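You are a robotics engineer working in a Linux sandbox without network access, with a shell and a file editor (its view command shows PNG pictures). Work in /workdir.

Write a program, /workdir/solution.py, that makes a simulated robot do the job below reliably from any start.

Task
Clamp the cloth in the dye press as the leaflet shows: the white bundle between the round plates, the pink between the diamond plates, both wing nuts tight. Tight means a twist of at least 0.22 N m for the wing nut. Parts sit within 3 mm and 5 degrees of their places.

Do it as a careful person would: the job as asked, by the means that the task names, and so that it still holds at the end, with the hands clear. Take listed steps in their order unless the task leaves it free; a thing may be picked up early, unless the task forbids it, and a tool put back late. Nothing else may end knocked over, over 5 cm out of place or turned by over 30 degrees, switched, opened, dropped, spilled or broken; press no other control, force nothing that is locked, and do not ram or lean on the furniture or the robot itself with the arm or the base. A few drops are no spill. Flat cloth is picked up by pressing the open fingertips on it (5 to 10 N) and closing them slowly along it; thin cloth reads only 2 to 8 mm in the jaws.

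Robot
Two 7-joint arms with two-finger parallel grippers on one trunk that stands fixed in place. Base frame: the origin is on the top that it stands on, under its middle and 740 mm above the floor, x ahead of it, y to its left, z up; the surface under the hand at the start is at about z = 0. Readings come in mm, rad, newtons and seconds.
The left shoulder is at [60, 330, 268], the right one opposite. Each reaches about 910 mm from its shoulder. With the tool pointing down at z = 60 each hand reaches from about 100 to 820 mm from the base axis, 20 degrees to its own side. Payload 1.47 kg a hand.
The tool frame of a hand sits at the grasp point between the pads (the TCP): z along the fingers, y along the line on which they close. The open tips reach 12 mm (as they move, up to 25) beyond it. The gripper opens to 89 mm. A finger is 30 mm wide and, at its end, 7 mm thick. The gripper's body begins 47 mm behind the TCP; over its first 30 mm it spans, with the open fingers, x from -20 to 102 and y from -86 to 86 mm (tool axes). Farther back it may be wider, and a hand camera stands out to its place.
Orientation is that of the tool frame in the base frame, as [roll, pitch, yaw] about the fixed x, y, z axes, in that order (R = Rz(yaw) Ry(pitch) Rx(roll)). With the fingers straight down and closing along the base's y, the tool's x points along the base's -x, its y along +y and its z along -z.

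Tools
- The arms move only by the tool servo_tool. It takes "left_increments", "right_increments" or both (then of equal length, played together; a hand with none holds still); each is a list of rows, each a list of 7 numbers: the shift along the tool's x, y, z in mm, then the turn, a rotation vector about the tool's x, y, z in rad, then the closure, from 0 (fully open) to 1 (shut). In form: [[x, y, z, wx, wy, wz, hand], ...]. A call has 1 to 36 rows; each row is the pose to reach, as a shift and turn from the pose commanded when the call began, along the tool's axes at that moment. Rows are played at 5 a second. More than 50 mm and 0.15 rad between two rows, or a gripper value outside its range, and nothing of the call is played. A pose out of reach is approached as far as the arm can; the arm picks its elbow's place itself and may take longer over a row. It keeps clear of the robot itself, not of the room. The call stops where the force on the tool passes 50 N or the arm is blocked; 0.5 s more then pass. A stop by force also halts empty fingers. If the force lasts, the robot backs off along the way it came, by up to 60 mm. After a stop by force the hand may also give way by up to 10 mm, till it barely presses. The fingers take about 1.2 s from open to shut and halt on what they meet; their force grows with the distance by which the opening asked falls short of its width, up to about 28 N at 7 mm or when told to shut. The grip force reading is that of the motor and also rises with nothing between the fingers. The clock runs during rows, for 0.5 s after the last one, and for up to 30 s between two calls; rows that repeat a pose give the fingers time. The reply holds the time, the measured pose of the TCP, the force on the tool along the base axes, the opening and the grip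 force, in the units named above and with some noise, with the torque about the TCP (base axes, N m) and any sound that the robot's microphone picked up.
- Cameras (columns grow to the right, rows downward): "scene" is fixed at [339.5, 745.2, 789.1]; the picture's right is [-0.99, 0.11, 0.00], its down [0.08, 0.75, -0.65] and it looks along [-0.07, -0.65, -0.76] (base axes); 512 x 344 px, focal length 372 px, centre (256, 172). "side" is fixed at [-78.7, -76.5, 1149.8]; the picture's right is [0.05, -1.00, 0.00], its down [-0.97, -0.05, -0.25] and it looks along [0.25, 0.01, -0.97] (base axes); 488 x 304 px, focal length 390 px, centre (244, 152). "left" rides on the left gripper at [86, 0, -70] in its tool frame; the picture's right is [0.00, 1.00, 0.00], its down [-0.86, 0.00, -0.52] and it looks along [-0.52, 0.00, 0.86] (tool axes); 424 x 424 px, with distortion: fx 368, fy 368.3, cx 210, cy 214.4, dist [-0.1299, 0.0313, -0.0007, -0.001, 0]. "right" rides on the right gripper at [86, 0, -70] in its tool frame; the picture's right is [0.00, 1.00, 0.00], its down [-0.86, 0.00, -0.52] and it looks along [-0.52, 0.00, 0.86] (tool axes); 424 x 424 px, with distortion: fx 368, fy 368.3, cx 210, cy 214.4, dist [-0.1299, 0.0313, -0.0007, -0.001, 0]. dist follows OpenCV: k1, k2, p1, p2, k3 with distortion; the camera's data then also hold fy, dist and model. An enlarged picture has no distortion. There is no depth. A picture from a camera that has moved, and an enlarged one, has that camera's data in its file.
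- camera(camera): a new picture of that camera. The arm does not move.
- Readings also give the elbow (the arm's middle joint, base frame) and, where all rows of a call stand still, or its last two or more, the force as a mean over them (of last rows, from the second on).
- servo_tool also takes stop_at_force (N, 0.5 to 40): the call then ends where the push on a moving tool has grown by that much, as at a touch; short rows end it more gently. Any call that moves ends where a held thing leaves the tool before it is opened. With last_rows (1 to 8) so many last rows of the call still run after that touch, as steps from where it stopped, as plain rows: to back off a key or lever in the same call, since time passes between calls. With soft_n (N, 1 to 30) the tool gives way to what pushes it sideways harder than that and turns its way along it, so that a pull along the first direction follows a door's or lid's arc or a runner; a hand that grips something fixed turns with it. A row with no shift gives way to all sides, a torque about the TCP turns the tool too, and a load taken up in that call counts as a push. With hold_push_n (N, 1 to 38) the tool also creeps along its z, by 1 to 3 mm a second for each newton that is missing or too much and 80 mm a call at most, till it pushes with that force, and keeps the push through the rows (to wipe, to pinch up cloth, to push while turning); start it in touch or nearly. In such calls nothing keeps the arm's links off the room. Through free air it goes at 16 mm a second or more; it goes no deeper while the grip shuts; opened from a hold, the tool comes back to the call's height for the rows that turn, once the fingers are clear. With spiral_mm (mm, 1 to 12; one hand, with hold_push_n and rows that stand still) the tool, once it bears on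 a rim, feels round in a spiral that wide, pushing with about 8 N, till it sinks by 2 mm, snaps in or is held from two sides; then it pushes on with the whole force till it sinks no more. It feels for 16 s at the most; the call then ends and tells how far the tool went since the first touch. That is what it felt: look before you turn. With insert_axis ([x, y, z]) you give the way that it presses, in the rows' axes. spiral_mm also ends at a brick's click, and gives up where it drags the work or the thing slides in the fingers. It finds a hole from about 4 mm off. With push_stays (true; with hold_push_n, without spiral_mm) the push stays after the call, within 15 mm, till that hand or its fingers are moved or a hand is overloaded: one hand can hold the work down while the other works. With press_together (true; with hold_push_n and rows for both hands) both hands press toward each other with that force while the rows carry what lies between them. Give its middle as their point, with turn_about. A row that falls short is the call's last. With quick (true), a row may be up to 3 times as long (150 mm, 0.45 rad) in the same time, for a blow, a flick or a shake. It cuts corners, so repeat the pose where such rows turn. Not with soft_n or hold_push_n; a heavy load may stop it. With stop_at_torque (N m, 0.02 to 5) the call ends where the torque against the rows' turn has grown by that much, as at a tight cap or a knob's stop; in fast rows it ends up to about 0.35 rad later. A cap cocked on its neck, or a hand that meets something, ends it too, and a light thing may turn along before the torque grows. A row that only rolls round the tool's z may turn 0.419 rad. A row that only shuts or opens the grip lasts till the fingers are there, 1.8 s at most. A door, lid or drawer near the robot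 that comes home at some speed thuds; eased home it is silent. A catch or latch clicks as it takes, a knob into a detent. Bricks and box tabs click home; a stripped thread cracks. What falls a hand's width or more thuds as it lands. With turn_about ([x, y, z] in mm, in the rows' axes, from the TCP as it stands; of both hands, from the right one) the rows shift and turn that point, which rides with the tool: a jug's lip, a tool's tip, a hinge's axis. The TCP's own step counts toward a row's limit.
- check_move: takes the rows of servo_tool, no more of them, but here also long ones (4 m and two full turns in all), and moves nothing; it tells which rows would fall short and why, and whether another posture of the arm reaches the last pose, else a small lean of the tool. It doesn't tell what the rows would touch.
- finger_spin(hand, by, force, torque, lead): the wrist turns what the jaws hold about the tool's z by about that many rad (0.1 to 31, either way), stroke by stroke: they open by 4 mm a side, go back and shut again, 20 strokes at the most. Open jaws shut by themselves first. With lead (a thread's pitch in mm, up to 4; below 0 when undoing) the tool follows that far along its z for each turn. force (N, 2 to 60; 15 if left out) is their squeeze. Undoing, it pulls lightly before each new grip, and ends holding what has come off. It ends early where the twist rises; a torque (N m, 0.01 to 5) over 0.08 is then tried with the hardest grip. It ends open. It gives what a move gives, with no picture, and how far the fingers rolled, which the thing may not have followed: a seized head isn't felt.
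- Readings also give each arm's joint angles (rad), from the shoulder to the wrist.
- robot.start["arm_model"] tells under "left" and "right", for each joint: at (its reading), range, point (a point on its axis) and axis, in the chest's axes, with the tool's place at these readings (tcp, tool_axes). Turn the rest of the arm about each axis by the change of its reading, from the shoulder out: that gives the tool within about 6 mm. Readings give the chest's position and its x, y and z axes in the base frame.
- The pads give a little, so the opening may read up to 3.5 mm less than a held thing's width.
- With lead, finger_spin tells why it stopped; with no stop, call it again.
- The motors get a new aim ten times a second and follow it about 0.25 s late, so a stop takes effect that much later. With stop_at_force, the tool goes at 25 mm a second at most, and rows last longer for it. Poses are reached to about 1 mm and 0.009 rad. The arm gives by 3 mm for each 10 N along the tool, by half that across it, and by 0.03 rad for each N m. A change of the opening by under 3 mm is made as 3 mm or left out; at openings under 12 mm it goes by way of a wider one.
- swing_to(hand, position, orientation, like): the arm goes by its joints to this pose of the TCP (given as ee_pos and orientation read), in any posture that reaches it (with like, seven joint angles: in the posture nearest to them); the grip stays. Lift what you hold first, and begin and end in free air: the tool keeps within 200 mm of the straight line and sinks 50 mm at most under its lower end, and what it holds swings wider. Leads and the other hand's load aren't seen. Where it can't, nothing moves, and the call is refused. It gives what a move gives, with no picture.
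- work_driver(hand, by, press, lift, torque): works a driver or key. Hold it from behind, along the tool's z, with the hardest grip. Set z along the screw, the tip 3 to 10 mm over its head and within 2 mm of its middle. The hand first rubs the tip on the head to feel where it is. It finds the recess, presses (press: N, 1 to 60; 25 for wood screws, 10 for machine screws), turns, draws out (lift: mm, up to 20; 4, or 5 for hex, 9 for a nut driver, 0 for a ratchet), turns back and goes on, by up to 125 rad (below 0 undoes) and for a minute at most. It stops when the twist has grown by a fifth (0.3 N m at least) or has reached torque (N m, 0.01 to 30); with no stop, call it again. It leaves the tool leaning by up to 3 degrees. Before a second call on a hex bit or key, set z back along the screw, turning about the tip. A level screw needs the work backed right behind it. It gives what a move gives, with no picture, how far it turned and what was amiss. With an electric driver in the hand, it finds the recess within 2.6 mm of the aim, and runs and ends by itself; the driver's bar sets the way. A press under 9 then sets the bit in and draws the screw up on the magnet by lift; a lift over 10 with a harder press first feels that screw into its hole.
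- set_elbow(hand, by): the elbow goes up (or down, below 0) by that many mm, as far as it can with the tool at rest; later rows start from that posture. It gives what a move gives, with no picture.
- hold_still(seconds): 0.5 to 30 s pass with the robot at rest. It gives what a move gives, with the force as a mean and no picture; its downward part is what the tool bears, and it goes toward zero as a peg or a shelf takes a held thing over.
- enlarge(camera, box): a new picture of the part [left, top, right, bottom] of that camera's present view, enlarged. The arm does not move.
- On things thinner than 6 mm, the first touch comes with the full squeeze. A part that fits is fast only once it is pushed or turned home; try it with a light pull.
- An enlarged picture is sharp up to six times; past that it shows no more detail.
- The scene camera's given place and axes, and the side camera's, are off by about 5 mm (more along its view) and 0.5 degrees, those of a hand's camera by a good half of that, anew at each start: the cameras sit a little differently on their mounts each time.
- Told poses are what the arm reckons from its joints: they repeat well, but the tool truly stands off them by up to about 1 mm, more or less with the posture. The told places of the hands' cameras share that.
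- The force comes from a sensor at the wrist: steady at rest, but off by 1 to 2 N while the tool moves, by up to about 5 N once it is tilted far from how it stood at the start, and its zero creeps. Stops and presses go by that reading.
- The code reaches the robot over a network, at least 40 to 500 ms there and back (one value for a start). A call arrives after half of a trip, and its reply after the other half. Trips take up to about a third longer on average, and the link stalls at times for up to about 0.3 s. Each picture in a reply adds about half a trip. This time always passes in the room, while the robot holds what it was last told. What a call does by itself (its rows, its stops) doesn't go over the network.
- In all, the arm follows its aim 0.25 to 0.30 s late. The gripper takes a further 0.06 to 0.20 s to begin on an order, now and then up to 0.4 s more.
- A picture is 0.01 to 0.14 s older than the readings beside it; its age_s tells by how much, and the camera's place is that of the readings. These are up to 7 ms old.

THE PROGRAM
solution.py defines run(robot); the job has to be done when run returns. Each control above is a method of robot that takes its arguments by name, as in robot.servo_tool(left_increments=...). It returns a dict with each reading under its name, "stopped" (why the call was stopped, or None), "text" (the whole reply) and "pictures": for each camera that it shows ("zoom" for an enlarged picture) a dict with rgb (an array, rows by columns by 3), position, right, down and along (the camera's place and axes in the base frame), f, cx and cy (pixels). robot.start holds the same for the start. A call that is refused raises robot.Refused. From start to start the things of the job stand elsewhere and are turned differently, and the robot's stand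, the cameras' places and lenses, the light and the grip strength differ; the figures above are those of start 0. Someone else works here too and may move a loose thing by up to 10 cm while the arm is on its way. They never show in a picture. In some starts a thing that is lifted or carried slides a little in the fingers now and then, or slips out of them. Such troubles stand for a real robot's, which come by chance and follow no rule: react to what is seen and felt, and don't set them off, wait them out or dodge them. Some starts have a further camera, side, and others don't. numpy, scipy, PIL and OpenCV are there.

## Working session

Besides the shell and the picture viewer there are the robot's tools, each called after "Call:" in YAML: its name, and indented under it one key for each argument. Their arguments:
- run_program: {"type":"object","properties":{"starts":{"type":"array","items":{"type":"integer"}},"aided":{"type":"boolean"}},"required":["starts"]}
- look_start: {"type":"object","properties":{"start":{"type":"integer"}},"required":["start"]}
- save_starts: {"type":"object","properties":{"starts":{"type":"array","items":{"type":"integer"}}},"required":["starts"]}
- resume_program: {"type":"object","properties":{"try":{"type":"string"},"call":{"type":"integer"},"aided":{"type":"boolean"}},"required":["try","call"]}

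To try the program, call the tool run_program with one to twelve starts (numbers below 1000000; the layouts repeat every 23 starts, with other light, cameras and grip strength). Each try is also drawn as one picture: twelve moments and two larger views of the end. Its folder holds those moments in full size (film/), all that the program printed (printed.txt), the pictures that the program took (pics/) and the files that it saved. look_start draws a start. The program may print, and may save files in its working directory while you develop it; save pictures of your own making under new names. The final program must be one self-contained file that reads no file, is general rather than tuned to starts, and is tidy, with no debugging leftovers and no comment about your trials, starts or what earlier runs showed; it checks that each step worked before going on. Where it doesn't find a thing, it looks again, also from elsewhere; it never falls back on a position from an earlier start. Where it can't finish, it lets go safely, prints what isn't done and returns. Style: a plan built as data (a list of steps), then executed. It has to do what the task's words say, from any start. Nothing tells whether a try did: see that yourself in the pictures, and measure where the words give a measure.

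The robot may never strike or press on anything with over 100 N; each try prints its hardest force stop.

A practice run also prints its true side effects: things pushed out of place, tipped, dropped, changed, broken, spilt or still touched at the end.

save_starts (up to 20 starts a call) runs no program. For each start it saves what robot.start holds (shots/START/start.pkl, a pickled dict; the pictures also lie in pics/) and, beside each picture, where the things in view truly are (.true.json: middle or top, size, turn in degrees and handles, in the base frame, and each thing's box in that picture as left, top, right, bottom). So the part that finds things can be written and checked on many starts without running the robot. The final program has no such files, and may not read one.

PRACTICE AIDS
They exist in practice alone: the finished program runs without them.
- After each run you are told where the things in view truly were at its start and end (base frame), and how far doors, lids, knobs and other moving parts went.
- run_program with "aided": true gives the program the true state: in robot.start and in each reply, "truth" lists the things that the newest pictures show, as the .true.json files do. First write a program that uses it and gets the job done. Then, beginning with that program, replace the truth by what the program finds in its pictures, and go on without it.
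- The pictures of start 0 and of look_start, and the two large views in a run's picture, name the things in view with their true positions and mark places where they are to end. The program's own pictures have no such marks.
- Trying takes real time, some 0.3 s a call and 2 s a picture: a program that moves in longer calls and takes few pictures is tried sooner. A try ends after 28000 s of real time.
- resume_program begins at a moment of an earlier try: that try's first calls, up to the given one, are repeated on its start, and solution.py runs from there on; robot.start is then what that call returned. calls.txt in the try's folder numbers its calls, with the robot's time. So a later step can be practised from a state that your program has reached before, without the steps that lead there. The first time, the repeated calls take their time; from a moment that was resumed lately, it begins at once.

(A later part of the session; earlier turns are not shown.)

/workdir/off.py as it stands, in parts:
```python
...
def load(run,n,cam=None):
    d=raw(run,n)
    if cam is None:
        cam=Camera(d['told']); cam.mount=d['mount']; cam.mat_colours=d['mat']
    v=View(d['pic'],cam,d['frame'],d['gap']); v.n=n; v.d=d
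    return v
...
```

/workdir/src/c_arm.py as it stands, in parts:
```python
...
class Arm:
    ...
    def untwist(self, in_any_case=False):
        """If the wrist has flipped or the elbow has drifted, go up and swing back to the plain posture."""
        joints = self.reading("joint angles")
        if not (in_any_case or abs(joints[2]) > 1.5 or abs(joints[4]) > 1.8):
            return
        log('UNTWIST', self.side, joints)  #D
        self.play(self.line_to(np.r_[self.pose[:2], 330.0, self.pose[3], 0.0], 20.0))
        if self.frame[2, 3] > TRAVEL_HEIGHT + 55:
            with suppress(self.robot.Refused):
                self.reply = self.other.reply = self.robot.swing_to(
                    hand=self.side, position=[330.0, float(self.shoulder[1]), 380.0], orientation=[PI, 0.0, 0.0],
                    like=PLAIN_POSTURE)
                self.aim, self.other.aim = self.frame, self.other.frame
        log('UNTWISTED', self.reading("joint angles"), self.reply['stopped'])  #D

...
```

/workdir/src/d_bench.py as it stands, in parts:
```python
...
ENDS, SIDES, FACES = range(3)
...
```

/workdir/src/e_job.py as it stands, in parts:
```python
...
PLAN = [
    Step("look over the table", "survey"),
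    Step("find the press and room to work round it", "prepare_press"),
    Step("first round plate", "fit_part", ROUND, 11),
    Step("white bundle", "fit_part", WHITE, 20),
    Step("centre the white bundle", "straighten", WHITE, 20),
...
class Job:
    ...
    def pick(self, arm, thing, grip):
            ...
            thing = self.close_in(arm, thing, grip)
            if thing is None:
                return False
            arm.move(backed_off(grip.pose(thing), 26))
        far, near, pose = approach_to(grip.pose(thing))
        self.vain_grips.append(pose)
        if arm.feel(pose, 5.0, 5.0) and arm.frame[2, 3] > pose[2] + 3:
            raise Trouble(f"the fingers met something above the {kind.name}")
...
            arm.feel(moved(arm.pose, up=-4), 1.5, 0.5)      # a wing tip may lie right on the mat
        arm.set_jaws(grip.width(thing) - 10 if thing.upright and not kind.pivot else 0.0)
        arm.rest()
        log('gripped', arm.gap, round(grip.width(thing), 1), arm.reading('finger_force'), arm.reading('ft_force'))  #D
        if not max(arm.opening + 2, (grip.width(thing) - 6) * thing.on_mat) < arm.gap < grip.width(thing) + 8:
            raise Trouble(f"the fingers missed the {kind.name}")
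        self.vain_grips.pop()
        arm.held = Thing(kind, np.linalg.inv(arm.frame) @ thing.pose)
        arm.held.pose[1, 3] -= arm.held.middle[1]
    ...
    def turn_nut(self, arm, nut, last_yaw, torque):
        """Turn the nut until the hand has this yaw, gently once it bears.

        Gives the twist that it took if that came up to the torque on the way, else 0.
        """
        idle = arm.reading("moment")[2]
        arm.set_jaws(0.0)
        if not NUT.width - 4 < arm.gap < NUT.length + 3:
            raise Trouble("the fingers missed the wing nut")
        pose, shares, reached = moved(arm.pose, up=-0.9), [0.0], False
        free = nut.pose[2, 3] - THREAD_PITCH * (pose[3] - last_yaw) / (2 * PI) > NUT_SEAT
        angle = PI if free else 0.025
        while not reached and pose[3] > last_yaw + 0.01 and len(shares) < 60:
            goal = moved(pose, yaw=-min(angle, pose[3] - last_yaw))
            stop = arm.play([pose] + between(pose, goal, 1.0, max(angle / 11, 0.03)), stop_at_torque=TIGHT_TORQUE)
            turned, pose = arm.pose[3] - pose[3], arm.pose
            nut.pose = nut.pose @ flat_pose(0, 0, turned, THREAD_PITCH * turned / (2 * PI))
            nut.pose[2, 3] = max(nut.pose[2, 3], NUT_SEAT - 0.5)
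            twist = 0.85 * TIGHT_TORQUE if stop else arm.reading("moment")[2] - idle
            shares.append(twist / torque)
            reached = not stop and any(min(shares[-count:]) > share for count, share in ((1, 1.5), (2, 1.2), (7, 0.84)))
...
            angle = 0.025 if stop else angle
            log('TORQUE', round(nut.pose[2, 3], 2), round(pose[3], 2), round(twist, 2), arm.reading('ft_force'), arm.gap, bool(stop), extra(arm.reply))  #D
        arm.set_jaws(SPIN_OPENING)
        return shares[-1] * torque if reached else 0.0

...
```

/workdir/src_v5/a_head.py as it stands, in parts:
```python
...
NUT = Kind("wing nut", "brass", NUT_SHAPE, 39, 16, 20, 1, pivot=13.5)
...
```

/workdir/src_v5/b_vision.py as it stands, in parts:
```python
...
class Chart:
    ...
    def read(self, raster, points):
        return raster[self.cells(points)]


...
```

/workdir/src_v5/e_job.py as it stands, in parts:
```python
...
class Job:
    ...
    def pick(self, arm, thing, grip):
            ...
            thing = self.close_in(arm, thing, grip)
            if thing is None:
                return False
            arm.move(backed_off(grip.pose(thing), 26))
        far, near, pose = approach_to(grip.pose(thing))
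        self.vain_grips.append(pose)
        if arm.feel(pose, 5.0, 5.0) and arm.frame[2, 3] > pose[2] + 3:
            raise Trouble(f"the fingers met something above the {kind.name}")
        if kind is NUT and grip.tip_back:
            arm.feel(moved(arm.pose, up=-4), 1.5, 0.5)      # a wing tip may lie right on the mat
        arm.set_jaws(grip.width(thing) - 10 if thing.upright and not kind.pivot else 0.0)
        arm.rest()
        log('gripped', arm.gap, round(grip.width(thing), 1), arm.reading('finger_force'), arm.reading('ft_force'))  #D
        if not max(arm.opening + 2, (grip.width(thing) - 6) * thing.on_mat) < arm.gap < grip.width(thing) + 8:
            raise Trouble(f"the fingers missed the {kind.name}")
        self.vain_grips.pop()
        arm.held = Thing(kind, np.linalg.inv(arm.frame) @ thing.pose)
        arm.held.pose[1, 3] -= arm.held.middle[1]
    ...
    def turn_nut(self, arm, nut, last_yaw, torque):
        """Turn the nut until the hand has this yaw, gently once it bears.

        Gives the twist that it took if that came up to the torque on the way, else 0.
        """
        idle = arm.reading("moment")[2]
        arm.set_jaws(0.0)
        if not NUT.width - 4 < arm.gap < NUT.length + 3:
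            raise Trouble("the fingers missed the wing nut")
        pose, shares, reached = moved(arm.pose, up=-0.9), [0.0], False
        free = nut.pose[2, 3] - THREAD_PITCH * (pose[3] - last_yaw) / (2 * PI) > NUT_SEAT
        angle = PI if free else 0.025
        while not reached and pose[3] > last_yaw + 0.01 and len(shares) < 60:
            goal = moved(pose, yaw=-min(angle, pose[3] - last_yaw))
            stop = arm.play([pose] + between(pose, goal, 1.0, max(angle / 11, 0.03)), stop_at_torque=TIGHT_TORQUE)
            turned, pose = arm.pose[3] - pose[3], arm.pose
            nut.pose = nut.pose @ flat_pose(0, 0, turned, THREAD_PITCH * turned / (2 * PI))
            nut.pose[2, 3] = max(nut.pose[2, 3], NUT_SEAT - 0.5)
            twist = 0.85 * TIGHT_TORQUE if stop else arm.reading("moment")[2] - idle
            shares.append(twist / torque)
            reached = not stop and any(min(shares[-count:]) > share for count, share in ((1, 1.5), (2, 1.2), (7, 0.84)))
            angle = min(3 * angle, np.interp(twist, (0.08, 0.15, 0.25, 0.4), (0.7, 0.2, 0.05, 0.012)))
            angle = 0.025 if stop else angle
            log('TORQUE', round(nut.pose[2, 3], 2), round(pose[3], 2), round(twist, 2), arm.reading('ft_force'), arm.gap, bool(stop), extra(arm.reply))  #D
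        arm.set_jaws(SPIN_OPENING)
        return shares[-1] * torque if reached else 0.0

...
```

```bash
cd /workdir && cat > tmp/e1.py <<'EOF'
s=open('src/e_job.py').read()
s=s.replace('''        if kind is NUT and grip.tip_back:
''','''        if kind is NUT and grip.by == ENDS and thing.on_mat and not thing.upright:
''')
s=s.replace("(0.08, 0.15, 0.25, 0.4), (0.7, 0.2, 0.05, 0.012)","(0.08, 0.15, 0.25, 0.36), (0.7, 0.2, 0.05, 0.009)")
open('src/e_job.py','w').write(s)
s=open('src/c_arm.py').read()
s=s.replace(", self.reply['stopped'], self.reply['text'][:200])  #D",", self.reply['stopped'])  #D")
open('src/c_arm.py','w').write(s)
EOF
python3 tmp/e1.py; grep -n "stride = 7\|grip.by == ENDS\|0.009" src/e_job.py; python3 build.py dev; df -h /workdir | tail -1
```

```text
117:        stride = 7 if abs(goal[4]) > 0.3 else len(poses)      # the elbow tends to sink as the hand tilts
610:        if kind is NUT and grip.by == ENDS and thing.on_mat and not thing.upright:
884:            angle = min(3 * angle, np.interp(twist, (0.08, 0.15, 0.25, 0.36), (0.7, 0.2, 0.05, 0.009)))
2313 lines 118988 bytes
/dev/vda        252G  7.7G   74G  10% /
```

Call:
run_program:
  starts: [92,99,100,101,102,103,104,105,106,107,108,109]

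```text
start 92: the program ran to its end; ended at 1482 s after 977 calls; force stops 0; side effects: none; picture: runs/036_start92/film.png
truly, at the start (base frame, mm): dye press base middle [158.0, -34.0, 59.0], turned -1.0 degrees; round plate middle [160.0, 230.0, 5.0], turned -86.0 degrees; white cloth bundle middle [367.0, 402.0, 9.0], turned 84.0 degrees; round plate middle [325.0, 234.0, 5.0], turned -106.0 degrees; diamond plate middle [183.0, -239.0, 5.0], turned -118.0 degrees; pink cloth bundle middle [241.0, -487.0, 9.0], turned 155.0 degrees; diamond plate middle [318.0, -196.0, 5.0], turned -84.0 degrees; clamp bar middle [414.0, -95.0, 6.0], turned 95.0 degrees; thick washer middle [387.0, -259.0, 4.0], turned -83.0 degrees; thick washer middle [130.0, -115.0, 4.0], turned 117.0 degrees; wing nut middle [345.0, 73.0, 10.0], turned 13.0 degrees; wing nut middle [233.0, 88.0, 8.0], turned 45.0 degrees; sealed dye tub middle [515.0, -380.0, 42.0], turned -74.0 degrees; sealed dye tub middle [605.0, -550.0, 42.0], turned -65.0 degrees; sealed dye tub middle [355.0, -550.0, 42.0], turned -83.0 degrees; leaflet middle [595.0, 24.0, 133.0], turned -89.0 degrees
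truly, at the end (base frame, mm): dye press base middle [179.0, -34.0, 59.0], turned -2.0 degrees; round plate middle [178.0, -35.0, 42.0], turned -2.0 degrees; white cloth bundle middle [178.0, -34.0, 29.0], turned -2.0 degrees; round plate middle [178.0, -35.0, 16.0], turned 178.0 degrees; diamond plate middle [178.0, -33.0, 78.0], turned 178.0 degrees; pink cloth bundle middle [179.0, -33.0, 65.0], turned 178.0 degrees; diamond plate middle [179.0, -34.0, 51.0], turned -2.0 degrees; clamp bar middle [178.0, -33.0, 89.0], turned -2.0 degrees; thick washer middle [247.0, -36.0, 99.0], turned -43.0 degrees; thick washer middle [111.0, -31.0, 99.0], turned 127.0 degrees; wing nut middle [111.0, -32.0, 113.0], turned 123.0 degrees; wing nut middle [247.0, -36.0, 113.0], turned 27.0 degrees; sealed dye tub middle [355.0, -550.0, 42.0], turned -83.0 degrees; sealed dye tub middle [355.0, 550.0, 42.0], turned -110.0 degrees
put on the second wing nut: the wing nut slipped out of the fingers
put on the second wing nut: the wing nut slipped out of the fingers
tighten the first wing nut: tight at 0.46 N m
tighten the second wing nut: tight at 0.44 N m

start 99: the program ran to its end; ended at 1175 s after 825 calls; force stops 0; side effects: none; picture: runs/036_start99/film.png
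truly, at the start (base frame, mm): dye press base middle [222.0, 207.0, 59.0], turned 94.0 degrees; round plate middle [198.0, 415.0, 5.0], turned -102.0 degrees; white cloth bundle middle [352.0, 595.0, 9.0], turned -89.0 degrees; round plate middle [321.0, 420.0, 5.0], turned -90.0 degrees; diamond plate middle [127.0, -24.0, 5.0], turned -81.0 degrees; pink cloth bundle middle [185.0, -190.0, 9.0], turned 169.0 degrees; diamond plate middle [280.0, -3.0, 5.0], turned -79.0 degrees; clamp bar middle [410.0, -8.0, 6.0], turned 87.0 degrees; thick washer middle [446.0, 348.0, 4.0], turned -84.0 degrees; thick washer middle [406.0, 212.0, 4.0], turned 118.0 degrees; wing nut middle [300.0, 284.0, 8.0], turned 100.0 degrees; wing nut middle [312.0, 123.0, 10.0], turned 13.0 degrees; leaflet middle [588.0, 153.0, 133.0], turned -94.0 degrees; sealed dye tub middle [515.0, -180.0, 42.0], turned -74.0 degrees; sealed dye tub middle [515.0, 580.0, 42.0], turned -101.0 degrees; sealed dye tub middle [355.0, 750.0, 42.0], turned -110.0 degrees
truly, at the end (base frame, mm): dye press base middle [227.0, 165.0, 59.0], turned 95.0 degrees; round plate middle [227.0, 165.0, 42.0], turned 96.0 degrees; white cloth bundle middle [228.0, 165.0, 29.0], turned 96.0 degrees; round plate middle [227.0, 165.0, 16.0], turned 95.0 degrees; diamond plate middle [226.0, 165.0, 78.0], turned -85.0 degrees; pink cloth bundle middle [226.0, 165.0, 65.0], turned 96.0 degrees; diamond plate middle [227.0, 165.0, 51.0], turned -84.0 degrees; clamp bar middle [226.0, 166.0, 89.0], turned 96.0 degrees; thick washer middle [220.0, 234.0, 99.0], turned -121.0 degrees; thick washer middle [232.0, 98.0, 99.0], turned 75.0 degrees; wing nut middle [220.0, 233.0, 113.0], turned -139.0 degrees; wing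 nut middle [233.0, 98.0, 113.0], turned -61.0 degrees; sealed dye tub middle [355.0, 750.0, 42.0], turned -110.0 degrees; sealed dye tub middle [515.0, 580.0, 42.0], turned -101.0 degrees
tighten the first wing nut: tight at 0.38 N m
tighten the second wing nut: tight at 0.52 N m

start 100: the program ran to its end; ended at 1294 s after 763 calls; force stops 0; side effects: none; picture: runs/036_start100/film.png
truly, at the start (base frame, mm): dye press base middle [156.0, 68.0, 59.0], turned -72.0 degrees; round plate middle [165.0, 287.0, 5.0], turned -93.0 degrees; white cloth bundle middle [162.0, 436.0, 9.0], turned -38.0 degrees; round plate middle [296.0, 268.0, 5.0], turned -102.0 degrees; diamond plate middle [106.0, -154.0, 5.0], turned -82.0 degrees; pink cloth bundle middle [301.0, -352.0, 9.0], turned -91.0 degrees; diamond plate middle [232.0, -177.0, 5.0], turned -102.0 degrees; clamp bar middle [335.0, -140.0, 6.0], turned 80.0 degrees; thick washer middle [340.0, 73.0, 4.0], turned -33.0 degrees; thick washer middle [267.0, 69.0, 4.0], turned 24.0 degrees; wing nut middle [311.0, 131.0, 10.0], turned 9.0 degrees; wing nut middle [271.0, 29.0, 10.0], turned 4.0 degrees; sealed dye tub middle [465.0, 430.0, 42.0], turned -101.0 degrees; leaflet middle [526.0, -31.0, 133.0], turned -95.0 degrees; sealed dye tub middle [305.0, 600.0, 42.0], turned -110.0 degrees; sealed dye tub middle [555.0, 600.0, 42.0], turned -92.0 degrees
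truly, at the end (base frame, mm): dye press base middle [156.0, 68.0, 59.0], turned -72.0 degrees; round plate middle [156.0, 69.0, 42.0], turned 108.0 degrees; white cloth bundle middle [157.0, 68.0, 29.0], turned 107.0 degrees; round plate middle [156.0, 68.0, 16.0], turned -72.0 degrees; diamond plate middle [155.0, 68.0, 78.0], turned -72.0 degrees; pink cloth bundle middle [156.0, 68.0, 65.0], turned 108.0 degrees; diamond plate middle [157.0, 68.0, 51.0], turned -73.0 degrees; clamp bar middle [156.0, 68.0, 89.0], turned 108.0 degrees; thick washer middle [176.0, 4.0, 99.0], turned -6.0 degrees; thick washer middle [135.0, 133.0, 99.0], turned 0.0 degrees; wing nut middle [135.0, 133.0, 113.0], turned -31.0 degrees; wing nut middle [177.0, 3.0, 113.0], turned 63.0 degrees; sealed dye tub middle [305.0, 600.0, 42.0], turned -110.0 degrees; sealed dye tub middle [305.0, -500.0, 42.0], turned -83.0 degrees
tighten the first wing nut: tight at 0.73 N m
tighten the second wing nut: tight at 0.55 N m

start 101: the program ran to its end; ended at 1215 s after 932 calls; force stops 0; side effects: none; picture: runs/036_start101/film.png
truly, at the start (base frame, mm): dye press base middle [145.0, 10.0, 59.0], turned 114.0 degrees; round plate middle [173.0, 233.0, 5.0], turned -97.0 degrees; white cloth bundle middle [353.0, 421.0, 9.0], turned -74.0 degrees; round plate middle [408.0, 191.0, 5.0], turned -59.0 degrees; diamond plate middle [117.0, -191.0, 5.0], turned -98.0 degrees; pink cloth bundle middle [262.0, -448.0, 9.0], turned -89.0 degrees; diamond plate middle [232.0, -227.0, 5.0], turned -80.0 degrees; clamp bar middle [405.0, 3.0, 6.0], turned -75.0 degrees; thick washer middle [442.0, -193.0, 4.0], turned -97.0 degrees; thick washer middle [395.0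, -134.0, 4.0], turned -97.0 degrees; wing nut middle [253.0, 83.0, 8.0], turned -95.0 degrees; wing nut middle [277.0, -58.0, 10.0], turned 28.0 degrees; leaflet middle [597.0, -95.0, 133.0], turned -87.0 degrees; sealed dye tub middle [515.0, -380.0, 42.0], turned -74.0 degrees; sealed dye tub middle [515.0, 380.0, 42.0], turned -101.0 degrees; sealed dye tub middle [355.0, -550.0, 42.0], turned -83.0 degrees
truly, at the end (base frame, mm): dye press base middle [154.0, -11.0, 59.0], turned 113.0 degrees; round plate middle [155.0, -12.0, 42.0], turned -67.0 degrees; white cloth bundle middle [154.0, -12.0, 29.0], turned 113.0 degrees; round plate middle [155.0, -12.0, 16.0], turned -67.0 degrees; diamond plate middle [154.0, -11.0, 78.0], turned 113.0 degrees; pink cloth bundle middle [153.0, -11.0, 65.0], turned 113.0 degrees; diamond plate middle [155.0, -11.0, 51.0], turned -67.0 degrees; clamp bar middle [154.0, -11.0, 89.0], turned -67.0 degrees; thick washer middle [127.0, 51.0, 99.0], turned -64.0 degrees; thick washer middle [180.0, -74.0, 99.0], turned -55.0 degrees; wing nut middle [128.0, 51.0, 113.0], turned 8.0 degrees; wing nut middle [181.0, -74.0, 113.0], turned 56.0 degrees; sealed dye tub middle [355.0, -550.0, 42.0], turned -83.0 degrees; sealed dye tub middle [355.0, 550.0, 42.0], turned -110.0 degrees
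white bundle: the white bundle slipped out of the fingers
second round plate: the round plate slipped out of the fingers
second washer: the washer slipped out of the fingers
tighten the first wing nut: tight at 0.45 N m
tighten the second wing nut: tight at 0.51 N m

start 102: the program ran to its end; ended at 1154 s after 849 calls; force stops 0; side effects: none; picture: runs/036_start102/film.png
truly, at the start (base frame, mm): dye press base middle [178.0, -147.0, 59.0], turned -176.0 degrees; round plate middle [144.0, 14.0, 5.0], turned -67.0 degrees; white cloth bundle middle [208.0, 204.0, 9.0], turned 23.0 degrees; round plate middle [269.0, 7.0, 5.0], turned -72.0 degrees; diamond plate middle [171.0, -348.0, 5.0], turned -70.0 degrees; pink cloth bundle middle [183.0, -499.0, 9.0], turned -52.0 degrees; diamond plate middle [284.0, -400.0, 5.0], turned -95.0 degrees; clamp bar middle [407.0, -344.0, 6.0], turned 117.0 degrees; thick washer middle [311.0, -109.0, 4.0], turned 68.0 degrees; thick washer middle [391.0, 56.0, 4.0], turned 28.0 degrees; wing nut middle [397.0, -203.0, 10.0], turned 16.0 degrees; wing nut middle [315.0, -183.0, 8.0], turned 144.0 degrees; sealed dye tub middle [515.0, -580.0, 42.0], turned -74.0 degrees; leaflet middle [589.0, -173.0, 133.0], turned -87.0 degrees; sealed dye tub middle [515.0, 180.0, 42.0], turned -101.0 degrees; sealed dye tub middle [355.0, -750.0, 42.0], turned -83.0 degrees
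truly, at the end (base frame, mm): dye press base middle [212.0, -146.0, 59.0], turned -174.0 degrees; round plate middle [212.0, -146.0, 42.0], turned 5.0 degrees; white cloth bundle middle [212.0, -147.0, 29.0], turned 6.0 degrees; round plate middle [211.0, -145.0, 16.0], turned 6.0 degrees; diamond plate middle [212.0, -145.0, 78.0], turned 6.0 degrees; pink cloth bundle middle [213.0, -145.0, 65.0], turned 6.0 degrees; diamond plate middle [213.0, -145.0, 51.0], turned 6.0 degrees; clamp bar middle [213.0, -145.0, 89.0], turned -175.0 degrees; thick washer middle [145.0, -151.0, 99.0], turned 95.0 degrees; thick washer middle [280.0, -138.0, 99.0], turned 19.0 degrees; wing nut middle [144.0, -153.0, 113.0], turned 95.0 degrees; wing nut middle [280.0, -139.0, 113.0], turned 142.0 degrees; sealed dye tub middle [355.0, -750.0, 42.0], turned -83.0 degrees; wound wool ball middle [335.0, 770.0, 32.0], turned 60.0 degrees; sealed dye tub middle [515.0, -580.0, 42.0], turned -74.0 degrees
tighten the first wing nut: tight at 0.44 N m
tighten the second wing nut: tight at 0.50 N m

start 103: the program ran to its end; ended at 1080 s after 684 calls; force stops 0; side effects: none; picture: runs/036_start103/film.png
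truly, at the start (base frame, mm): dye press base middle [159.0, 69.0, 59.0], turned 7.0 degrees; round plate middle [173.0, 260.0, 5.0], turned -68.0 degrees; white cloth bundle middle [262.0, 434.0, 9.0], turned -177.0 degrees; round plate middle [288.0, 304.0, 5.0], turned -97.0 degrees; diamond plate middle [138.0, -120.0, 5.0], turned -128.0 degrees; pink cloth bundle middle [248.0, -334.0, 9.0], turned 162.0 degrees; diamond plate middle [300.0, -133.0, 5.0], turned -95.0 degrees; clamp bar middle [420.0, 165.0, 6.0], turned 96.0 degrees; thick washer middle [389.0, 336.0, 4.0], turned -54.0 degrees; thick washer middle [367.0, -99.0, 4.0], turned 74.0 degrees; wing nut middle [329.0, 110.0, 10.0], turned 22.0 degrees; wing nut middle [370.0, 7.0, 10.0], turned 22.0 degrees; leaflet middle [583.0, 44.0, 133.0], turned -94.0 degrees; sealed dye tub middle [515.0, -280.0, 42.0], turned -74.0 degrees; sealed dye tub middle [515.0, 480.0, 42.0], turned -101.0 degrees; sealed dye tub middle [355.0, -450.0, 42.0], turned -83.0 degrees
truly, at the end (base frame, mm): dye press base middle [158.0, 70.0, 59.0], turned 7.0 degrees; round plate middle [158.0, 70.0, 42.0], turned 7.0 degrees; white cloth bundle middle [158.0, 69.0, 29.0], turned -173.0 degrees; round plate middle [158.0, 70.0, 16.0], turned -173.0 degrees; diamond plate middle [159.0, 70.0, 78.0], turned -173.0 degrees; pink cloth bundle middle [159.0, 69.0, 65.0], turned -173.0 degrees; diamond plate middle [159.0, 69.0, 51.0], turned 7.0 degrees; clamp bar middle [158.0, 71.0, 89.0], turned -173.0 degrees; thick washer middle [226.0, 79.0, 99.0], turned -112.0 degrees; thick washer middle [91.0, 62.0, 99.0], turned 28.0 degrees; wing nut middle [91.0, 62.0, 113.0], turned -46.0 degrees; wing nut middle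 [226.0, 78.0, 113.0], turned -133.0 degrees; sealed dye tub middle [355.0, 650.0, 42.0], turned -110.0 degrees; sealed dye tub middle [355.0, -450.0, 42.0], turned -83.0 degrees
tighten the first wing nut: tight at 0.29 N m
tighten the second wing nut: tight at 0.54 N m

start 104: the program ran to its end; ended at 986 s after 724 calls; force stops 0; side effects: none; picture: runs/036_start104/film.png
truly, at the start (base frame, mm): dye press base middle [211.0, -13.0, 59.0], turned -75.0 degrees; round plate middle [214.0, 189.0, 5.0], turned -91.0 degrees; white cloth bundle middle [353.0, 354.0, 9.0], turned 104.0 degrees; round plate middle [334.0, 205.0, 5.0], turned -104.0 degrees; diamond plate middle [189.0, -221.0, 5.0], turned -119.0 degrees; pink cloth bundle middle [376.0, -397.0, 9.0], turned -125.0 degrees; diamond plate middle [330.0, -209.0, 5.0], turned -100.0 degrees; clamp bar middle [377.0, 18.0, 6.0], turned -92.0 degrees; thick washer middle [51.0, 137.0, 4.0], turned 173.0 degrees; thick washer middle [82.0, -35.0, 4.0], turned 44.0 degrees; wing nut middle [314.0, 18.0, 10.0], turned 19.0 degrees; wing nut middle [316.0, -50.0, 10.0], turned 20.0 degrees; leaflet middle [564.0, 89.0, 133.0], turned -104.0 degrees; sealed dye tub middle [515.0, -380.0, 42.0], turned -74.0 degrees
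truly, at the end (base frame, mm): dye press base middle [211.0, -12.0, 59.0], turned -75.0 degrees; round plate middle [211.0, -11.0, 42.0], turned -75.0 degrees; white cloth bundle middle [212.0, -13.0, 29.0], turned 105.0 degrees; round plate middle [211.0, -11.0, 16.0], turned -76.0 degrees; diamond plate middle [211.0, -13.0, 78.0], turned 105.0 degrees; pink cloth bundle middle [211.0, -12.0, 65.0], turned -76.0 degrees; diamond plate middle [211.0, -12.0, 51.0], turned -76.0 degrees; clamp bar middle [210.0, -12.0, 89.0], turned -76.0 degrees; thick washer middle [227.0, -78.0, 99.0], turned -150.0 degrees; thick washer middle [193.0, 53.0, 99.0], turned 40.0 degrees; wing nut middle [228.0, -78.0, 113.0], turned -76.0 degrees; wing nut middle [193.0, 54.0, 113.0], turned -144.0 degrees; sealed dye tub middle [355.0, -550.0, 42.0], turned -83.0 degrees; sealed dye tub middle [355.0, 550.0, 42.0], turned -110.0 degrees
tighten the first wing nut: tight at 0.70 N m
tighten the second wing nut: tight at 0.44 N m

start 105: the program ran to its end; ended at 1141 s after 818 calls; force stops 0; side effects: none; picture: runs/036_start105/film.png
truly, at the start (base frame, mm): dye press base middle [173.0, 36.0, 59.0], turned -80.0 degrees; round plate middle [158.0, 265.0, 5.0], turned -85.0 degrees; white cloth bundle middle [158.0, 514.0, 9.0], turned 30.0 degrees; round plate middle [265.0, 269.0, 5.0], turned -103.0 degrees; diamond plate middle [86.0, -173.0, 5.0], turned -115.0 degrees; pink cloth bundle middle [217.0, -322.0, 9.0], turned -105.0 degrees; diamond plate middle [226.0, -172.0, 5.0], turned -94.0 degrees; clamp bar middle [366.0, -55.0, 6.0], turned 82.0 degrees; thick washer middle [51.0, 130.0, 4.0], turned -70.0 degrees; thick washer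 middle [83.0, 81.0, 4.0], turned -8.0 degrees; wing nut middle [318.0, 101.0, 10.0], turned -30.0 degrees; wing nut middle [292.0, -19.0, 10.0], turned -22.0 degrees; leaflet middle [545.0, 2.0, 133.0], turned -89.0 degrees; sealed dye tub middle [465.0, 430.0, 42.0], turned -101.0 degrees; sealed dye tub middle [465.0, -330.0, 42.0], turned -74.0 degrees; sealed dye tub middle [555.0, 600.0, 42.0], turned -92.0 degrees
truly, at the end (base frame, mm): dye press base middle [172.0, 36.0, 59.0], turned -81.0 degrees; round plate middle [172.0, 36.0, 42.0], turned 99.0 degrees; white cloth bundle middle [173.0, 37.0, 29.0], turned -81.0 degrees; round plate middle [173.0, 37.0, 16.0], turned -82.0 degrees; diamond plate middle [172.0, 36.0, 78.0], turned -82.0 degrees; pink cloth bundle middle [173.0, 36.0, 65.0], turned -82.0 degrees; diamond plate middle [172.0, 36.0, 51.0], turned -81.0 degrees; clamp bar middle [172.0, 37.0, 89.0], turned 98.0 degrees; thick washer middle [181.0, -30.0, 99.0], turned -161.0 degrees; thick washer middle [161.0, 103.0, 99.0], turned 6.0 degrees; wing nut middle [183.0, -31.0, 113.0], turned 63.0 degrees; wing nut middle [162.0, 104.0, 113.0], turned 10.0 degrees; sealed dye tub middle [305.0, 600.0, 42.0], turned -110.0 degrees; sealed dye tub middle [305.0, -500.0, 42.0], turned -83.0 degrees
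tighten the first wing nut: tight at 0.53 N m
tighten the second wing nut: tight at 0.51 N m

start 106: the program ran to its end; ended at 1165 s after 806 calls; force stops 0; side effects: none; picture: runs/036_start106/film.png
truly, at the start (base frame, mm): dye press base middle [223.0, 7.0, 59.0], turned -89.0 degrees; round plate middle [195.0, 230.0, 5.0], turned -107.0 degrees; white cloth bundle middle [296.0, 387.0, 9.0], turned -79.0 degrees; round plate middle [344.0, 222.0, 5.0], turned -72.0 degrees; diamond plate middle [111.0, -134.0, 5.0], turned -68.0 degrees; pink cloth bundle middle [193.0, -418.0, 9.0], turned 112.0 degrees; diamond plate middle [369.0, -208.0, 5.0], turned -87.0 degrees; clamp bar middle [396.0, 29.0, 6.0], turned -88.0 degrees; thick washer middle [51.0, 113.0, 4.0], turned 50.0 degrees; thick washer middle [117.0, -4.0, 4.0], turned -70.0 degrees; wing nut middle [302.0, -24.0, 10.0], turned -4.0 degrees; wing nut middle [332.0, -96.0, 10.0], turned -1.0 degrees; leaflet middle [603.0, -14.0, 133.0], turned -91.0 degrees; sealed dye tub middle [515.0, 380.0, 42.0], turned -101.0 degrees; sealed dye tub middle [515.0, -380.0, 42.0], turned -74.0 degrees
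truly, at the end (base frame, mm): dye press base middle [222.0, 6.0, 59.0], turned -90.0 degrees; round plate middle [223.0, 6.0, 42.0], turned -90.0 degrees; white cloth bundle middle [223.0, 6.0, 29.0], turned 90.0 degrees; round plate middle [223.0, 6.0, 16.0], turned -90.0 degrees; diamond plate middle [223.0, 6.0, 78.0], turned -90.0 degrees; pink cloth bundle middle [222.0, 7.0, 65.0], turned -90.0 degrees; diamond plate middle [223.0, 7.0, 51.0], turned -90.0 degrees; clamp bar middle [222.0, 6.0, 89.0], turned -90.0 degrees; thick washer middle [221.0, -62.0, 99.0], turned -52.0 degrees; thick washer middle [222.0, 75.0, 99.0], turned -165.0 degrees; wing nut middle [223.0, -62.0, 113.0], turned 67.0 degrees; wing nut middle [222.0, 74.0, 113.0], turned 5.0 degrees; sealed dye tub middle [355.0, 550.0, 42.0], turned -110.0 degrees; sealed dye tub middle [355.0, -550.0, 42.0], turned -83.0 degrees; wound wool ball middle [335.0, 970.0, 32.0], turned 60.0 degrees
second round plate: the round plate has nearly slid out of the fingers
pink bundle: the pink bundle slipped out of the fingers
tighten the first wing nut: tight at 0.53 N m
tighten the second wing nut: tight at 0.51 N m

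start 107: the program ran to its end; ended at 1006 s after 757 calls; force stops 0; side effects: none; picture: runs/036_start107/film.png
truly, at the start (base frame, mm): dye press base middle [187.0, 77.0, 59.0], turned 86.0 degrees; round plate middle [181.0, 309.0, 5.0], turned 68.0 degrees; white cloth bundle middle [194.0, 503.0, 9.0], turned -90.0 degrees; round plate middle [314.0, 283.0, 5.0], turned -100.0 degrees; diamond plate middle [150.0, -130.0, 5.0], turned -117.0 degrees; pink cloth bundle middle [199.0, -312.0, 9.0], turned -57.0 degrees; diamond plate middle [373.0, -118.0, 5.0], turned -115.0 degrees; clamp bar middle [370.0, 100.0, 6.0], turned -90.0 degrees; thick washer middle [474.0, 245.0, 4.0], turned 133.0 degrees; thick washer middle [436.0, 95.0, 4.0], turned -9.0 degrees; wing nut middle [300.0, 111.0, 8.0], turned -1.0 degrees; wing nut middle [294.0, 0.0, 10.0], turned -4.0 degrees; leaflet middle [618.0, 74.0, 133.0], turned -90.0 degrees; sealed dye tub middle [515.0, 480.0, 42.0], turned -101.0 degrees; sealed dye tub middle [515.0, -280.0, 42.0], turned -74.0 degrees
truly, at the end (base frame, mm): dye press base middle [187.0, 77.0, 59.0], turned 85.0 degrees; round plate middle [187.0, 76.0, 42.0], turned -95.0 degrees; white cloth bundle middle [188.0, 77.0, 29.0], turned 86.0 degrees; round plate middle [187.0, 76.0, 16.0], turned -95.0 degrees; diamond plate middle [186.0, 78.0, 78.0], turned 85.0 degrees; pink cloth bundle middle [187.0, 77.0, 65.0], turned 85.0 degrees; diamond plate middle [187.0, 76.0, 51.0], turned -95.0 degrees; clamp bar middle [187.0, 77.0, 89.0], turned -95.0 degrees; thick washer middle [192.0, 144.0, 99.0], turned 129.0 degrees; thick washer middle [181.0, 10.0, 99.0], turned -58.0 degrees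; wing nut middle [192.0, 145.0, 113.0], turned 172.0 degrees; wing nut middle [181.0, 9.0, 113.0], turned -71.0 degrees; sealed dye tub middle [355.0, 650.0, 42.0], turned -110.0 degrees; sealed dye tub middle [355.0, -450.0, 42.0], turned -83.0 degrees
tighten the first wing nut: tight at 0.52 N m
tighten the second wing nut: tight at 0.45 N m

start 108: the program ran to its end; ended at 1168 s after 813 calls; force stops 0; side effects: none; picture: runs/036_start108/film.png
truly, at the start (base frame, mm): dye press base middle [170.0, -14.0, 59.0], turned -61.0 degrees; round plate middle [224.0, 232.0, 5.0], turned -88.0 degrees; white cloth bundle middle [264.0, 400.0, 9.0], turned -41.0 degrees; round plate middle [295.0, 215.0, 5.0], turned -90.0 degrees; diamond plate middle [168.0, -213.0, 5.0], turned -82.0 degrees; pink cloth bundle middle [252.0, -348.0, 9.0], turned -90.0 degrees; diamond plate middle [315.0, -177.0, 5.0], turned -87.0 degrees; clamp bar middle [413.0, -114.0, 6.0], turned -108.0 degrees; thick washer middle [25.0, 197.0, 4.0], turned -81.0 degrees; thick washer middle [360.0, 107.0, 4.0], turned 154.0 degrees; wing nut middle [322.0, 40.0, 10.0], turned -19.0 degrees; wing nut middle [304.0, -38.0, 8.0], turned -163.0 degrees; sealed dye tub middle [515.0, 380.0, 42.0], turned -101.0 degrees; leaflet middle [600.0, 58.0, 133.0], turned -94.0 degrees; sealed dye tub middle [515.0, -380.0, 42.0], turned -74.0 degrees; sealed dye tub middle [355.0, 550.0, 42.0], turned -110.0 degrees
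truly, at the end (base frame, mm): dye press base middle [169.0, -14.0, 59.0], turned -61.0 degrees; round plate middle [170.0, -13.0, 42.0], turned -61.0 degrees; white cloth bundle middle [170.0, -13.0, 29.0], turned -61.0 degrees; round plate middle [169.0, -13.0, 16.0], turned -61.0 degrees; diamond plate middle [169.0, -14.0, 78.0], turned -61.0 degrees; pink cloth bundle middle [169.0, -14.0, 65.0], turned -61.0 degrees; diamond plate middle [169.0, -14.0, 51.0], turned -61.0 degrees; clamp bar middle [169.0, -14.0, 89.0], turned -61.0 degrees; thick washer middle [136.0, 45.0, 99.0], turned -75.0 degrees; thick washer middle [202.0, -73.0, 99.0], turned -176.0 degrees; wing nut middle [203.0, -73.0, 113.0], turned -61.0 degrees; wing nut middle [136.0, 45.0, 113.0], turned -174.0 degrees; sealed dye tub middle [355.0, -550.0, 42.0], turned -83.0 degrees; sealed dye tub middle [355.0, 550.0, 42.0], turned -110.0 degrees
tighten the first wing nut: tight at 0.59 N m
tighten the second wing nut: tight at 0.53 N m

start 109: the program ran to its end; ended at 1063 s after 772 calls; force stops 0; side effects: none; picture: runs/036_start109/film.png
truly, at the start (base frame, mm): dye press base middle [170.0, -7.0, 59.0], turned -89.0 degrees; round plate middle [211.0, 191.0, 5.0], turned -90.0 degrees; white cloth bundle middle [268.0, 429.0, 9.0], turned 59.0 degrees; round plate middle [326.0, 232.0, 5.0], turned -99.0 degrees; diamond plate middle [203.0, -206.0, 5.0], turned 81.0 degrees; pink cloth bundle middle [268.0, -421.0, 9.0], turned -103.0 degrees; diamond plate middle [322.0, -253.0, 5.0], turned -72.0 degrees; clamp bar middle [399.0, -31.0, 6.0], turned -81.0 degrees; thick washer middle [16.0, 223.0, 4.0], turned -145.0 degrees; thick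 washer middle [437.0, 163.0, 4.0], turned -100.0 degrees; wing nut middle [298.0, 102.0, 8.0], turned -82.0 degrees; wing nut middle [309.0, -9.0, 10.0], turned -22.0 degrees; sealed dye tub middle [515.0, 380.0, 42.0], turned -101.0 degrees; leaflet middle [579.0, -66.0, 133.0], turned -86.0 degrees; sealed dye tub middle [515.0, -380.0, 42.0], turned -74.0 degrees; sealed dye tub middle [355.0, 550.0, 42.0], turned -110.0 degrees
truly, at the end (base frame, mm): dye press base middle [170.0, -7.0, 59.0], turned -89.0 degrees; round plate middle [170.0, -7.0, 42.0], turned -89.0 degrees; white cloth bundle middle [169.0, -7.0, 29.0], turned -89.0 degrees; round plate middle [171.0, -8.0, 16.0], turned -89.0 degrees; diamond plate middle [169.0, -8.0, 78.0], turned -89.0 degrees; pink cloth bundle middle [170.0, -7.0, 65.0], turned 91.0 degrees; diamond plate middle [170.0, -7.0, 51.0], turned -89.0 degrees; clamp bar middle [169.0, -8.0, 89.0], turned -90.0 degrees; thick washer middle [168.0, 60.0, 99.0], turned -162.0 degrees; thick washer middle [170.0, -75.0, 99.0], turned -111.0 degrees; wing nut middle [169.0, 61.0, 113.0], turned 4.0 degrees; wing nut middle [171.0, -75.0, 113.0], turned -67.0 degrees; sealed dye tub middle [355.0, 550.0, 42.0], turned -110.0 degrees; sealed dye tub middle [355.0, -550.0, 42.0], turned -83.0 degrees; wound wool ball middle [335.0, 970.0, 32.0], turned 60.0 degrees
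tighten the first wing nut: tight at 0.42 N m
tighten the second wing nut: tight at 0.50 N m
```

```bash
cd /workdir; for s in 103 99 100 104; do echo == $s; sed -n '/STEP tighten the first/,/STEP tighten the second/p' runs/036_start$s/log.txt | grep TORQUE | tail -12 | cut -c1-70; done; grep -H "ELBOW" runs/036*/log.txt | cut -c10-150 | sed 's/log.txt//' | head -30
```

```text
== 103
TORQUE 102.77 6.26 0.11 [-0.6 -5.8  2.8] 15.2 False 
TORQUE 102.75 6.18 0.1 [-0.3 -5.4  3.1] 15.2 False 
TORQUE 102.71 5.96 0.11 [-0.7 -5.7  3.2] 15.2 False 
TORQUE 102.61 5.47 0.15 [-0.6 -5.6  2.8] 15.2 False 
TORQUE 102.57 5.27 0.27 [-0.3 -5.7  3.3] 15.2 False 
TORQUE 102.56 5.23 0.29 [-0.2 -5.5  3.1] 15.2 False 
TORQUE 102.56 5.19 0.28 [-0.1 -5.8  3.2] 15.2 False 
TORQUE 102.55 5.16 0.41 [ 0.1 -5.6  3.3] 15.2 False 
TORQUE 102.55 5.15 0.3 [-0.1 -4.   2.4] 15.2 False 
TORQUE 102.54 5.12 0.39 [-0.3 -5.9  3.5] 15.2 False 
TORQUE 102.54 5.11 0.37 [-0.3 -3.9  2.6] 15.2 False 
TORQUE 102.54 5.1 0.29 [-0.1 -5.9  3.7] 15.2 False 
== 99
TORQUE 102.58 2.48 0.13 [-0.1 -0.3  0.6] 15.2 False 
TORQUE 102.53 2.24 0.22 [-1.4  1.2  2.5] 15.2 False 
TORQUE 102.51 2.14 0.27 [ 1.5 -1.7  0.1] 15.2 False 
TORQUE 102.5 2.1 0.2 [ 1.4 -1.7  0.2] 15.2 False 
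TORQUE 102.5 1.97 0.22 [-0.5 -0.4  1. ] 15.2 False 
TORQUE 102.5 1.88 0.35 [-2.5 -0.7  1. ] 15.2 False 
TORQUE 102.5 1.87 0.28 [-2.1 -0.7  0.5] 15.2 False 
TORQUE 102.5 1.83 0.28 [-2.1 -1.3  0.4] 15.2 False 
TORQUE 102.5 1.79 0.32 [-2.8 -1.1  0.9] 15.2 False 
TORQUE 102.5 1.76 0.33 [-0.4  0.3  1.2] 15.2 False 
TORQUE 102.5 1.74 0.28 [-1.5 -2.2 -0.1] 15.2 False 
TORQUE 102.5 1.71 0.38 [-2.  -1.9  0.4] 15.2 False 
== 100
TORQUE 102.69 2.4 0.11 [-0.2 -0.5  0.6] 15.1 False 
TORQUE 102.59 1.92 0.15 [-0.2 -0.2  0.5] 15.1 False 
TORQUE 102.55 1.72 0.14 [ 0.  -0.4  0.4] 15.1 False 
TORQUE 102.5 1.45 0.2 [ 0.1 -0.6  0.3] 15.1 False 
TORQUE 102.5 1.32 0.16 [ 0.6 -0.3  0.3] 15.1 False 
TORQUE 102.5 1.14 0.2 [0.2 0.2 0.4] 15.1 False 
TORQUE 102.5 1.01 0.16 [-0.3 -0.6  0.2] 15.1 False 
TORQUE 102.5 0.83 0.26 [0.4 0.6 0.8] 15.1 False 
TORQUE 102.5 0.78 0.22 [-0.4 -0.6  0.4] 15.1 False 
TORQUE 102.5 0.74 0.28 [ 0.1 -0.1  0.1] 15.1 True 
TORQUE 102.5 0.72 0.49 [-0.7  0.4  0.7] 15.6 False 
TORQUE 102.5 0.71 0.73 [-0.7  0.5  0.7] 15.6 False 
== 104
TORQUE 102.78 0.45 0.09 [-1.2  1.3  3.5] 16.0 False 
TORQUE 102.75 0.26 0.04 [ 0.3 -0.1  0.7] 15.6 False 
TORQUE 102.74 3.38 0.02 [-0.5  1.3  2.3] 15.6 False 
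TORQUE 102.73 3.3 -0.02 [-0.7  1.3  3. ] 15.3 False 
TORQUE 102.68 3.08 0.08 [-1.1  1.5  2.9] 15.3 False 
TORQUE 102.55 2.4 0.13 [-0.2 -1.9  1.7] 15.3 False 
TORQUE 102.5 2.06 0.14 [ 0.7 -2.8  1.7] 15.3 False 
TORQUE 102.5 1.79 0.16 [ 0.4 -2.7  2. ] 15.3 False 
TORQUE 102.5 1.6 0.26 [ 0.9 -4.1  0.4] 15.3 False 
TORQUE 102.5 1.56 0.2 [ 0.5 -4.2  0. ] 15.3 False 
TORQUE 102.5 1.45 0.28 [-0.6 -1.   1. ] 15.3 True 
TORQUE 102.5 1.43 0.7 [-0.8 -1.   0.1] 15.6 False 
start103/:ELBOW right [-130.1 -533.   374.1] [ 0.677 -1.319 -0.86   1.976 -0.991  2.073 -0.239] [ 200.3 -681.4  329.7]
start103/:ELBOW UP [-139.1 -479.1  430.8] [ 0.473 -1.089 -0.937  2.011 -0.836  1.852 -0.386] [ 200.6 -680.1  329.4] None
start105/:ELBOW right [ -92.9 -580.9  313.8] [ 1.004 -1.592 -0.117  2.969 -0.508  1.274  0.696] [ 260.3 -213.7  288.7]
start105/:ELBOW UP [-105.1 -573.   316.2] [ 0.956 -1.587 -0.094  2.972 -0.466  1.251  0.66 ] [ 260.2 -213.6  288.5] None
start105/:ELBOW right [ -17.  -617.1  283.9] [ 1.204 -1.662 -0.627  2.876 -0.6    1.253 -0.098] [ 272.2 -191.   288.1]
start105/:ELBOW UP [-202.  -368.9  404. ] [ 0.147 -1.274 -0.005  2.88   0.545  1.22  -1.112] [ 272.3 -191.4  288.4] None
start106/:ELBOW right [-130.1 -533.1  374.9] [ 0.674 -1.314 -0.869  1.976 -0.988  2.065 -0.244] [ 200.8 -681.7  327.9]
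start106/:ELBOW UP [-139.1 -479.2  431.7] [ 0.471 -1.086 -0.944  2.011 -0.834  1.847 -0.393] [ 201.5 -681.   327.4] None
start109/:ELBOW right [-162.1 -515.9  337.1] [ 0.574 -1.466 -0.737  2.644 -0.663  1.513 -0.297] [ 297.7 -435.   271. ]
start109/:ELBOW UP [-183.1 -392.9  427.9] [ 0.14  -1.152 -0.571  2.686 -0.311  1.278 -0.675] [ 297.3 -435.1  271.4] None
start92/:ELBOW right [-128.9 -533.1  375.2] [ 0.677 -1.314 -0.86   1.983 -0.988  2.068 -0.236] [ 202.5 -679.   329.5]
start92/:ELBOW UP [-138. -479.  433.] [ 0.476 -1.084 -0.937  2.012 -0.834  1.85  -0.384] [ 203.  -679.   329.8] None
start92/:ELBOW right [ 119.9 -620.8  279. ] [ 1.599 -1.552 -1.473  2.416 -0.66   1.253 -1.237] [ 379.7 -189.1  167.6]
start92/:ELBOW UP [ 106.  -577.   428.1] [ 1.545 -1.005 -1.501  2.457 -0.155  1.045 -1.665] [ 379.7 -189.4  167.3] None
start92/:ELBOW left [-142.   522.1  372.1] [ 0.634 -1.344 -0.738  2.567 -0.628  1.576 -0.487] [297.2 436.2 272.2]
start92/:ELBOW UP [-159.9  455.   425.1] [ 0.387 -1.154 -0.658  2.594 -0.45   1.428 -0.695] [297.3 435.9 272.3] None
start99/:ELBOW left [-198.1  202.1  341.1] [-0.321 -1.436  0.871  2.831  0.86   1.634  0.67 ] [220.5 178.7 168. ]
start99/:ELBOW UP [-186.9  302.9  432.1] [ 0.023 -1.124  0.67   2.873  0.613  1.34   0.944] [220.4 178.4 168.1] None
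```

```bash
cd /workdir; grep "STEP tighten\|STEP leave" runs/036_start103/log.txt; cat src/dev.py | sed -n 1,41p; cat build.py; python3 - <<'EOF'
import json,glob
f=glob.glob('/workdir/shots/0/pics/*scene*.true.json')[0]
d=json.load(open(f)); 
for t in (d if isinstance(d,list) else d.get('things',d)):
    if 'nut' in str(t): print(t)
EOF
```

```text
STEP tighten the first wing nut 0 966.2 40 05:50:30
STEP tighten the second wing nut 0 1044.2 41 05:54:05
STEP leave the press where it stood 0 1074.8 42 05:55:02
import pickle, time
np.set_printoptions(suppress=True, linewidth=250)
_n=[0,0]
def log(*a):
    with open('log.txt','a') as f: print(*a,file=f)
def keep(arm,picture,view):
    _n[0]+=1; view.n=_n[0]
    pic=dict(picture); pic['rgb']=cv2.imencode('.png',np.asarray(pic['rgb']))[1].tobytes()
    pickle.dump(dict(side=arm.side,pic=pic,frame=arm.frame,gap=arm.gap,mount=arm.camera.mount,told=arm.camera.told_mount,mat=list(arm.camera.mat_colours),truth=arm.reply.get('truth')),open('v%03d.pkl'%_n[0],'wb'))
    log('VIEW',_n[0],arm.side,arm.reply['clock'])
def draw(view,name,points):
    im=cv2.resize(np.clip(view.rgb,0,255).astype(np.uint8)[...,::-1],None,fx=2,fy=2,interpolation=cv2.INTER_CUBIC)
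    for u,v in view.project(points):
        if abs(u)<3000 and abs(v)<3000: cv2.circle(im,(int(round(2*u+.5)),int(round(2*v+.5))),1,(0,0,255) if name=='stud' else (255,255,0),-1)
    _n[1]+=1
    cv2.imwrite('d%03d_%03d_%s.jpg'%(getattr(view,'n',0),_n[1],name.replace(' ','_')),im)


import io, zlib, base64
_KINDS=[BASE,ROUND,DIAMOND,WHITE,PINK,BAR,WASHER,NUT]
def checkpoint(job):
    class P(pickle.Pickler):
        def persistent_id(s,o):
            if isinstance(o,Kind): return ('kind',o.name)
            if isinstance(o,Step): return ('step',o.title)
            if o is job.robot: return ('robot',0)
            if isinstance(o,type) and o.__name__ in globals() and globals()[o.__name__] is o and o.__module__==Job.__module__: return ('class',o.__name__)
            if isinstance(o,np.ndarray) and o.dtype==np.float32 and o.shape[:2]==(424,424): return ('reply',0)
            if isinstance(o,dict) and 'clock' in o: return ('reply',0)
    b=io.BytesIO(); P(b,2).dump(job)
    open('state_%.1f.z'%max(a.reply['clock'] for a in job.arms),'wb').write(zlib.compress(b.getvalue(),1))
def restore(robot,blob):
    class U(pickle.Unpickler):
        def persistent_load(s,p):
            t,n=p
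            if t=='kind': return next(k for k in _KINDS if k.name==n)
            if t=='step': return next((k for k in PLAN if k.title==n),None)
            return robot if t=='robot' else globals()[n] if t=='class' else robot.start
    return U(io.BytesIO(zlib.decompress(blob))).load()
def extra(reply):
    return ' | '.join(l for l in reply['text'].splitlines() if not l.startswith(('clock','left_','right_','chest','stopped in row','left joints','right joints')))[:200]
import sys,re,glob,base64,os
mode=sys.argv[1]
s=''.join(open(p).read() for p in sorted(glob.glob('src/[a-z]_*.py')))
if mode=='final':
    s=''.join(l for l in s.splitlines(True) if not l.rstrip().endswith('#D'))
    s=s.replace('except self.robot.Refused as refusal:\n            return False','except self.robot.Refused:\n            return False')
else: s+='\n\n'+open('src/dev.py').read()
if mode=='resume':   # build.py resume RUNDIR CLOCK [extra.py]
    d,clock=sys.argv[2:4]
    s=s.replace('job = Job(robot)','job = restore(robot, base64.b64decode(_STATE))')
    s+='\n_STATE=%r\n'%base64.b64encode(open('runs/%s/state_%s.z'%(d,clock),'rb').read())
    print([l.strip() for l in open('runs/%s/calls.txt'%d) if re.match(r'\d+ [\d.]+ s',l) and abs(float(l.split()[1])-float(clock))<1.2])
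for p in sys.argv[2:]:
    if p.endswith('.py'): s+='\n'+open(p).read()
open('solution.py','w').write(s); compile(s,'solution.py','exec'); print(len(s.splitlines()),'lines',len(s),'bytes')
{'name': 'wing nut', 'centre': [345.0, 73.0, 10.0], 'size': [39.0, 16.0, 20.0], 'yaw': 13.0, 'tilt': 0, 'foot_top_z': [0.0, 20.0], 'box': [221, 170, 234, 179]}
{'name': 'wing nut', 'centre': [233.0, 87.0, 8.0], 'size': [39.0, 16.0, 20.0], 'yaw': 45.0, 'tilt': 90, 'foot_top_z': [0.0, 16.0], 'box': [262, 170, 273, 180]}
```

```bash
cd /workdir && cat > tmp/retight.py <<'EOF'
_co=Job.carry_out
def _again(s,plan):
    s.done.discard(PLAN[19])
    return _co(s,plan[:21]) and []
Job.carry_out=_again
def extra(reply):
    return str([(t['name'][:8],t['centre'],t['yaw']) for t in reply.get('truth') or [] if 'nut' in t['name'] or 'base' in t['name']])
EOF
python3 build.py resume 036_start103 1074.8 tmp/retight.py
```

```text
['682 1074.8 s servo_tool', '683 1075.2 s check_move']
2323 lines 827222 bytes
```

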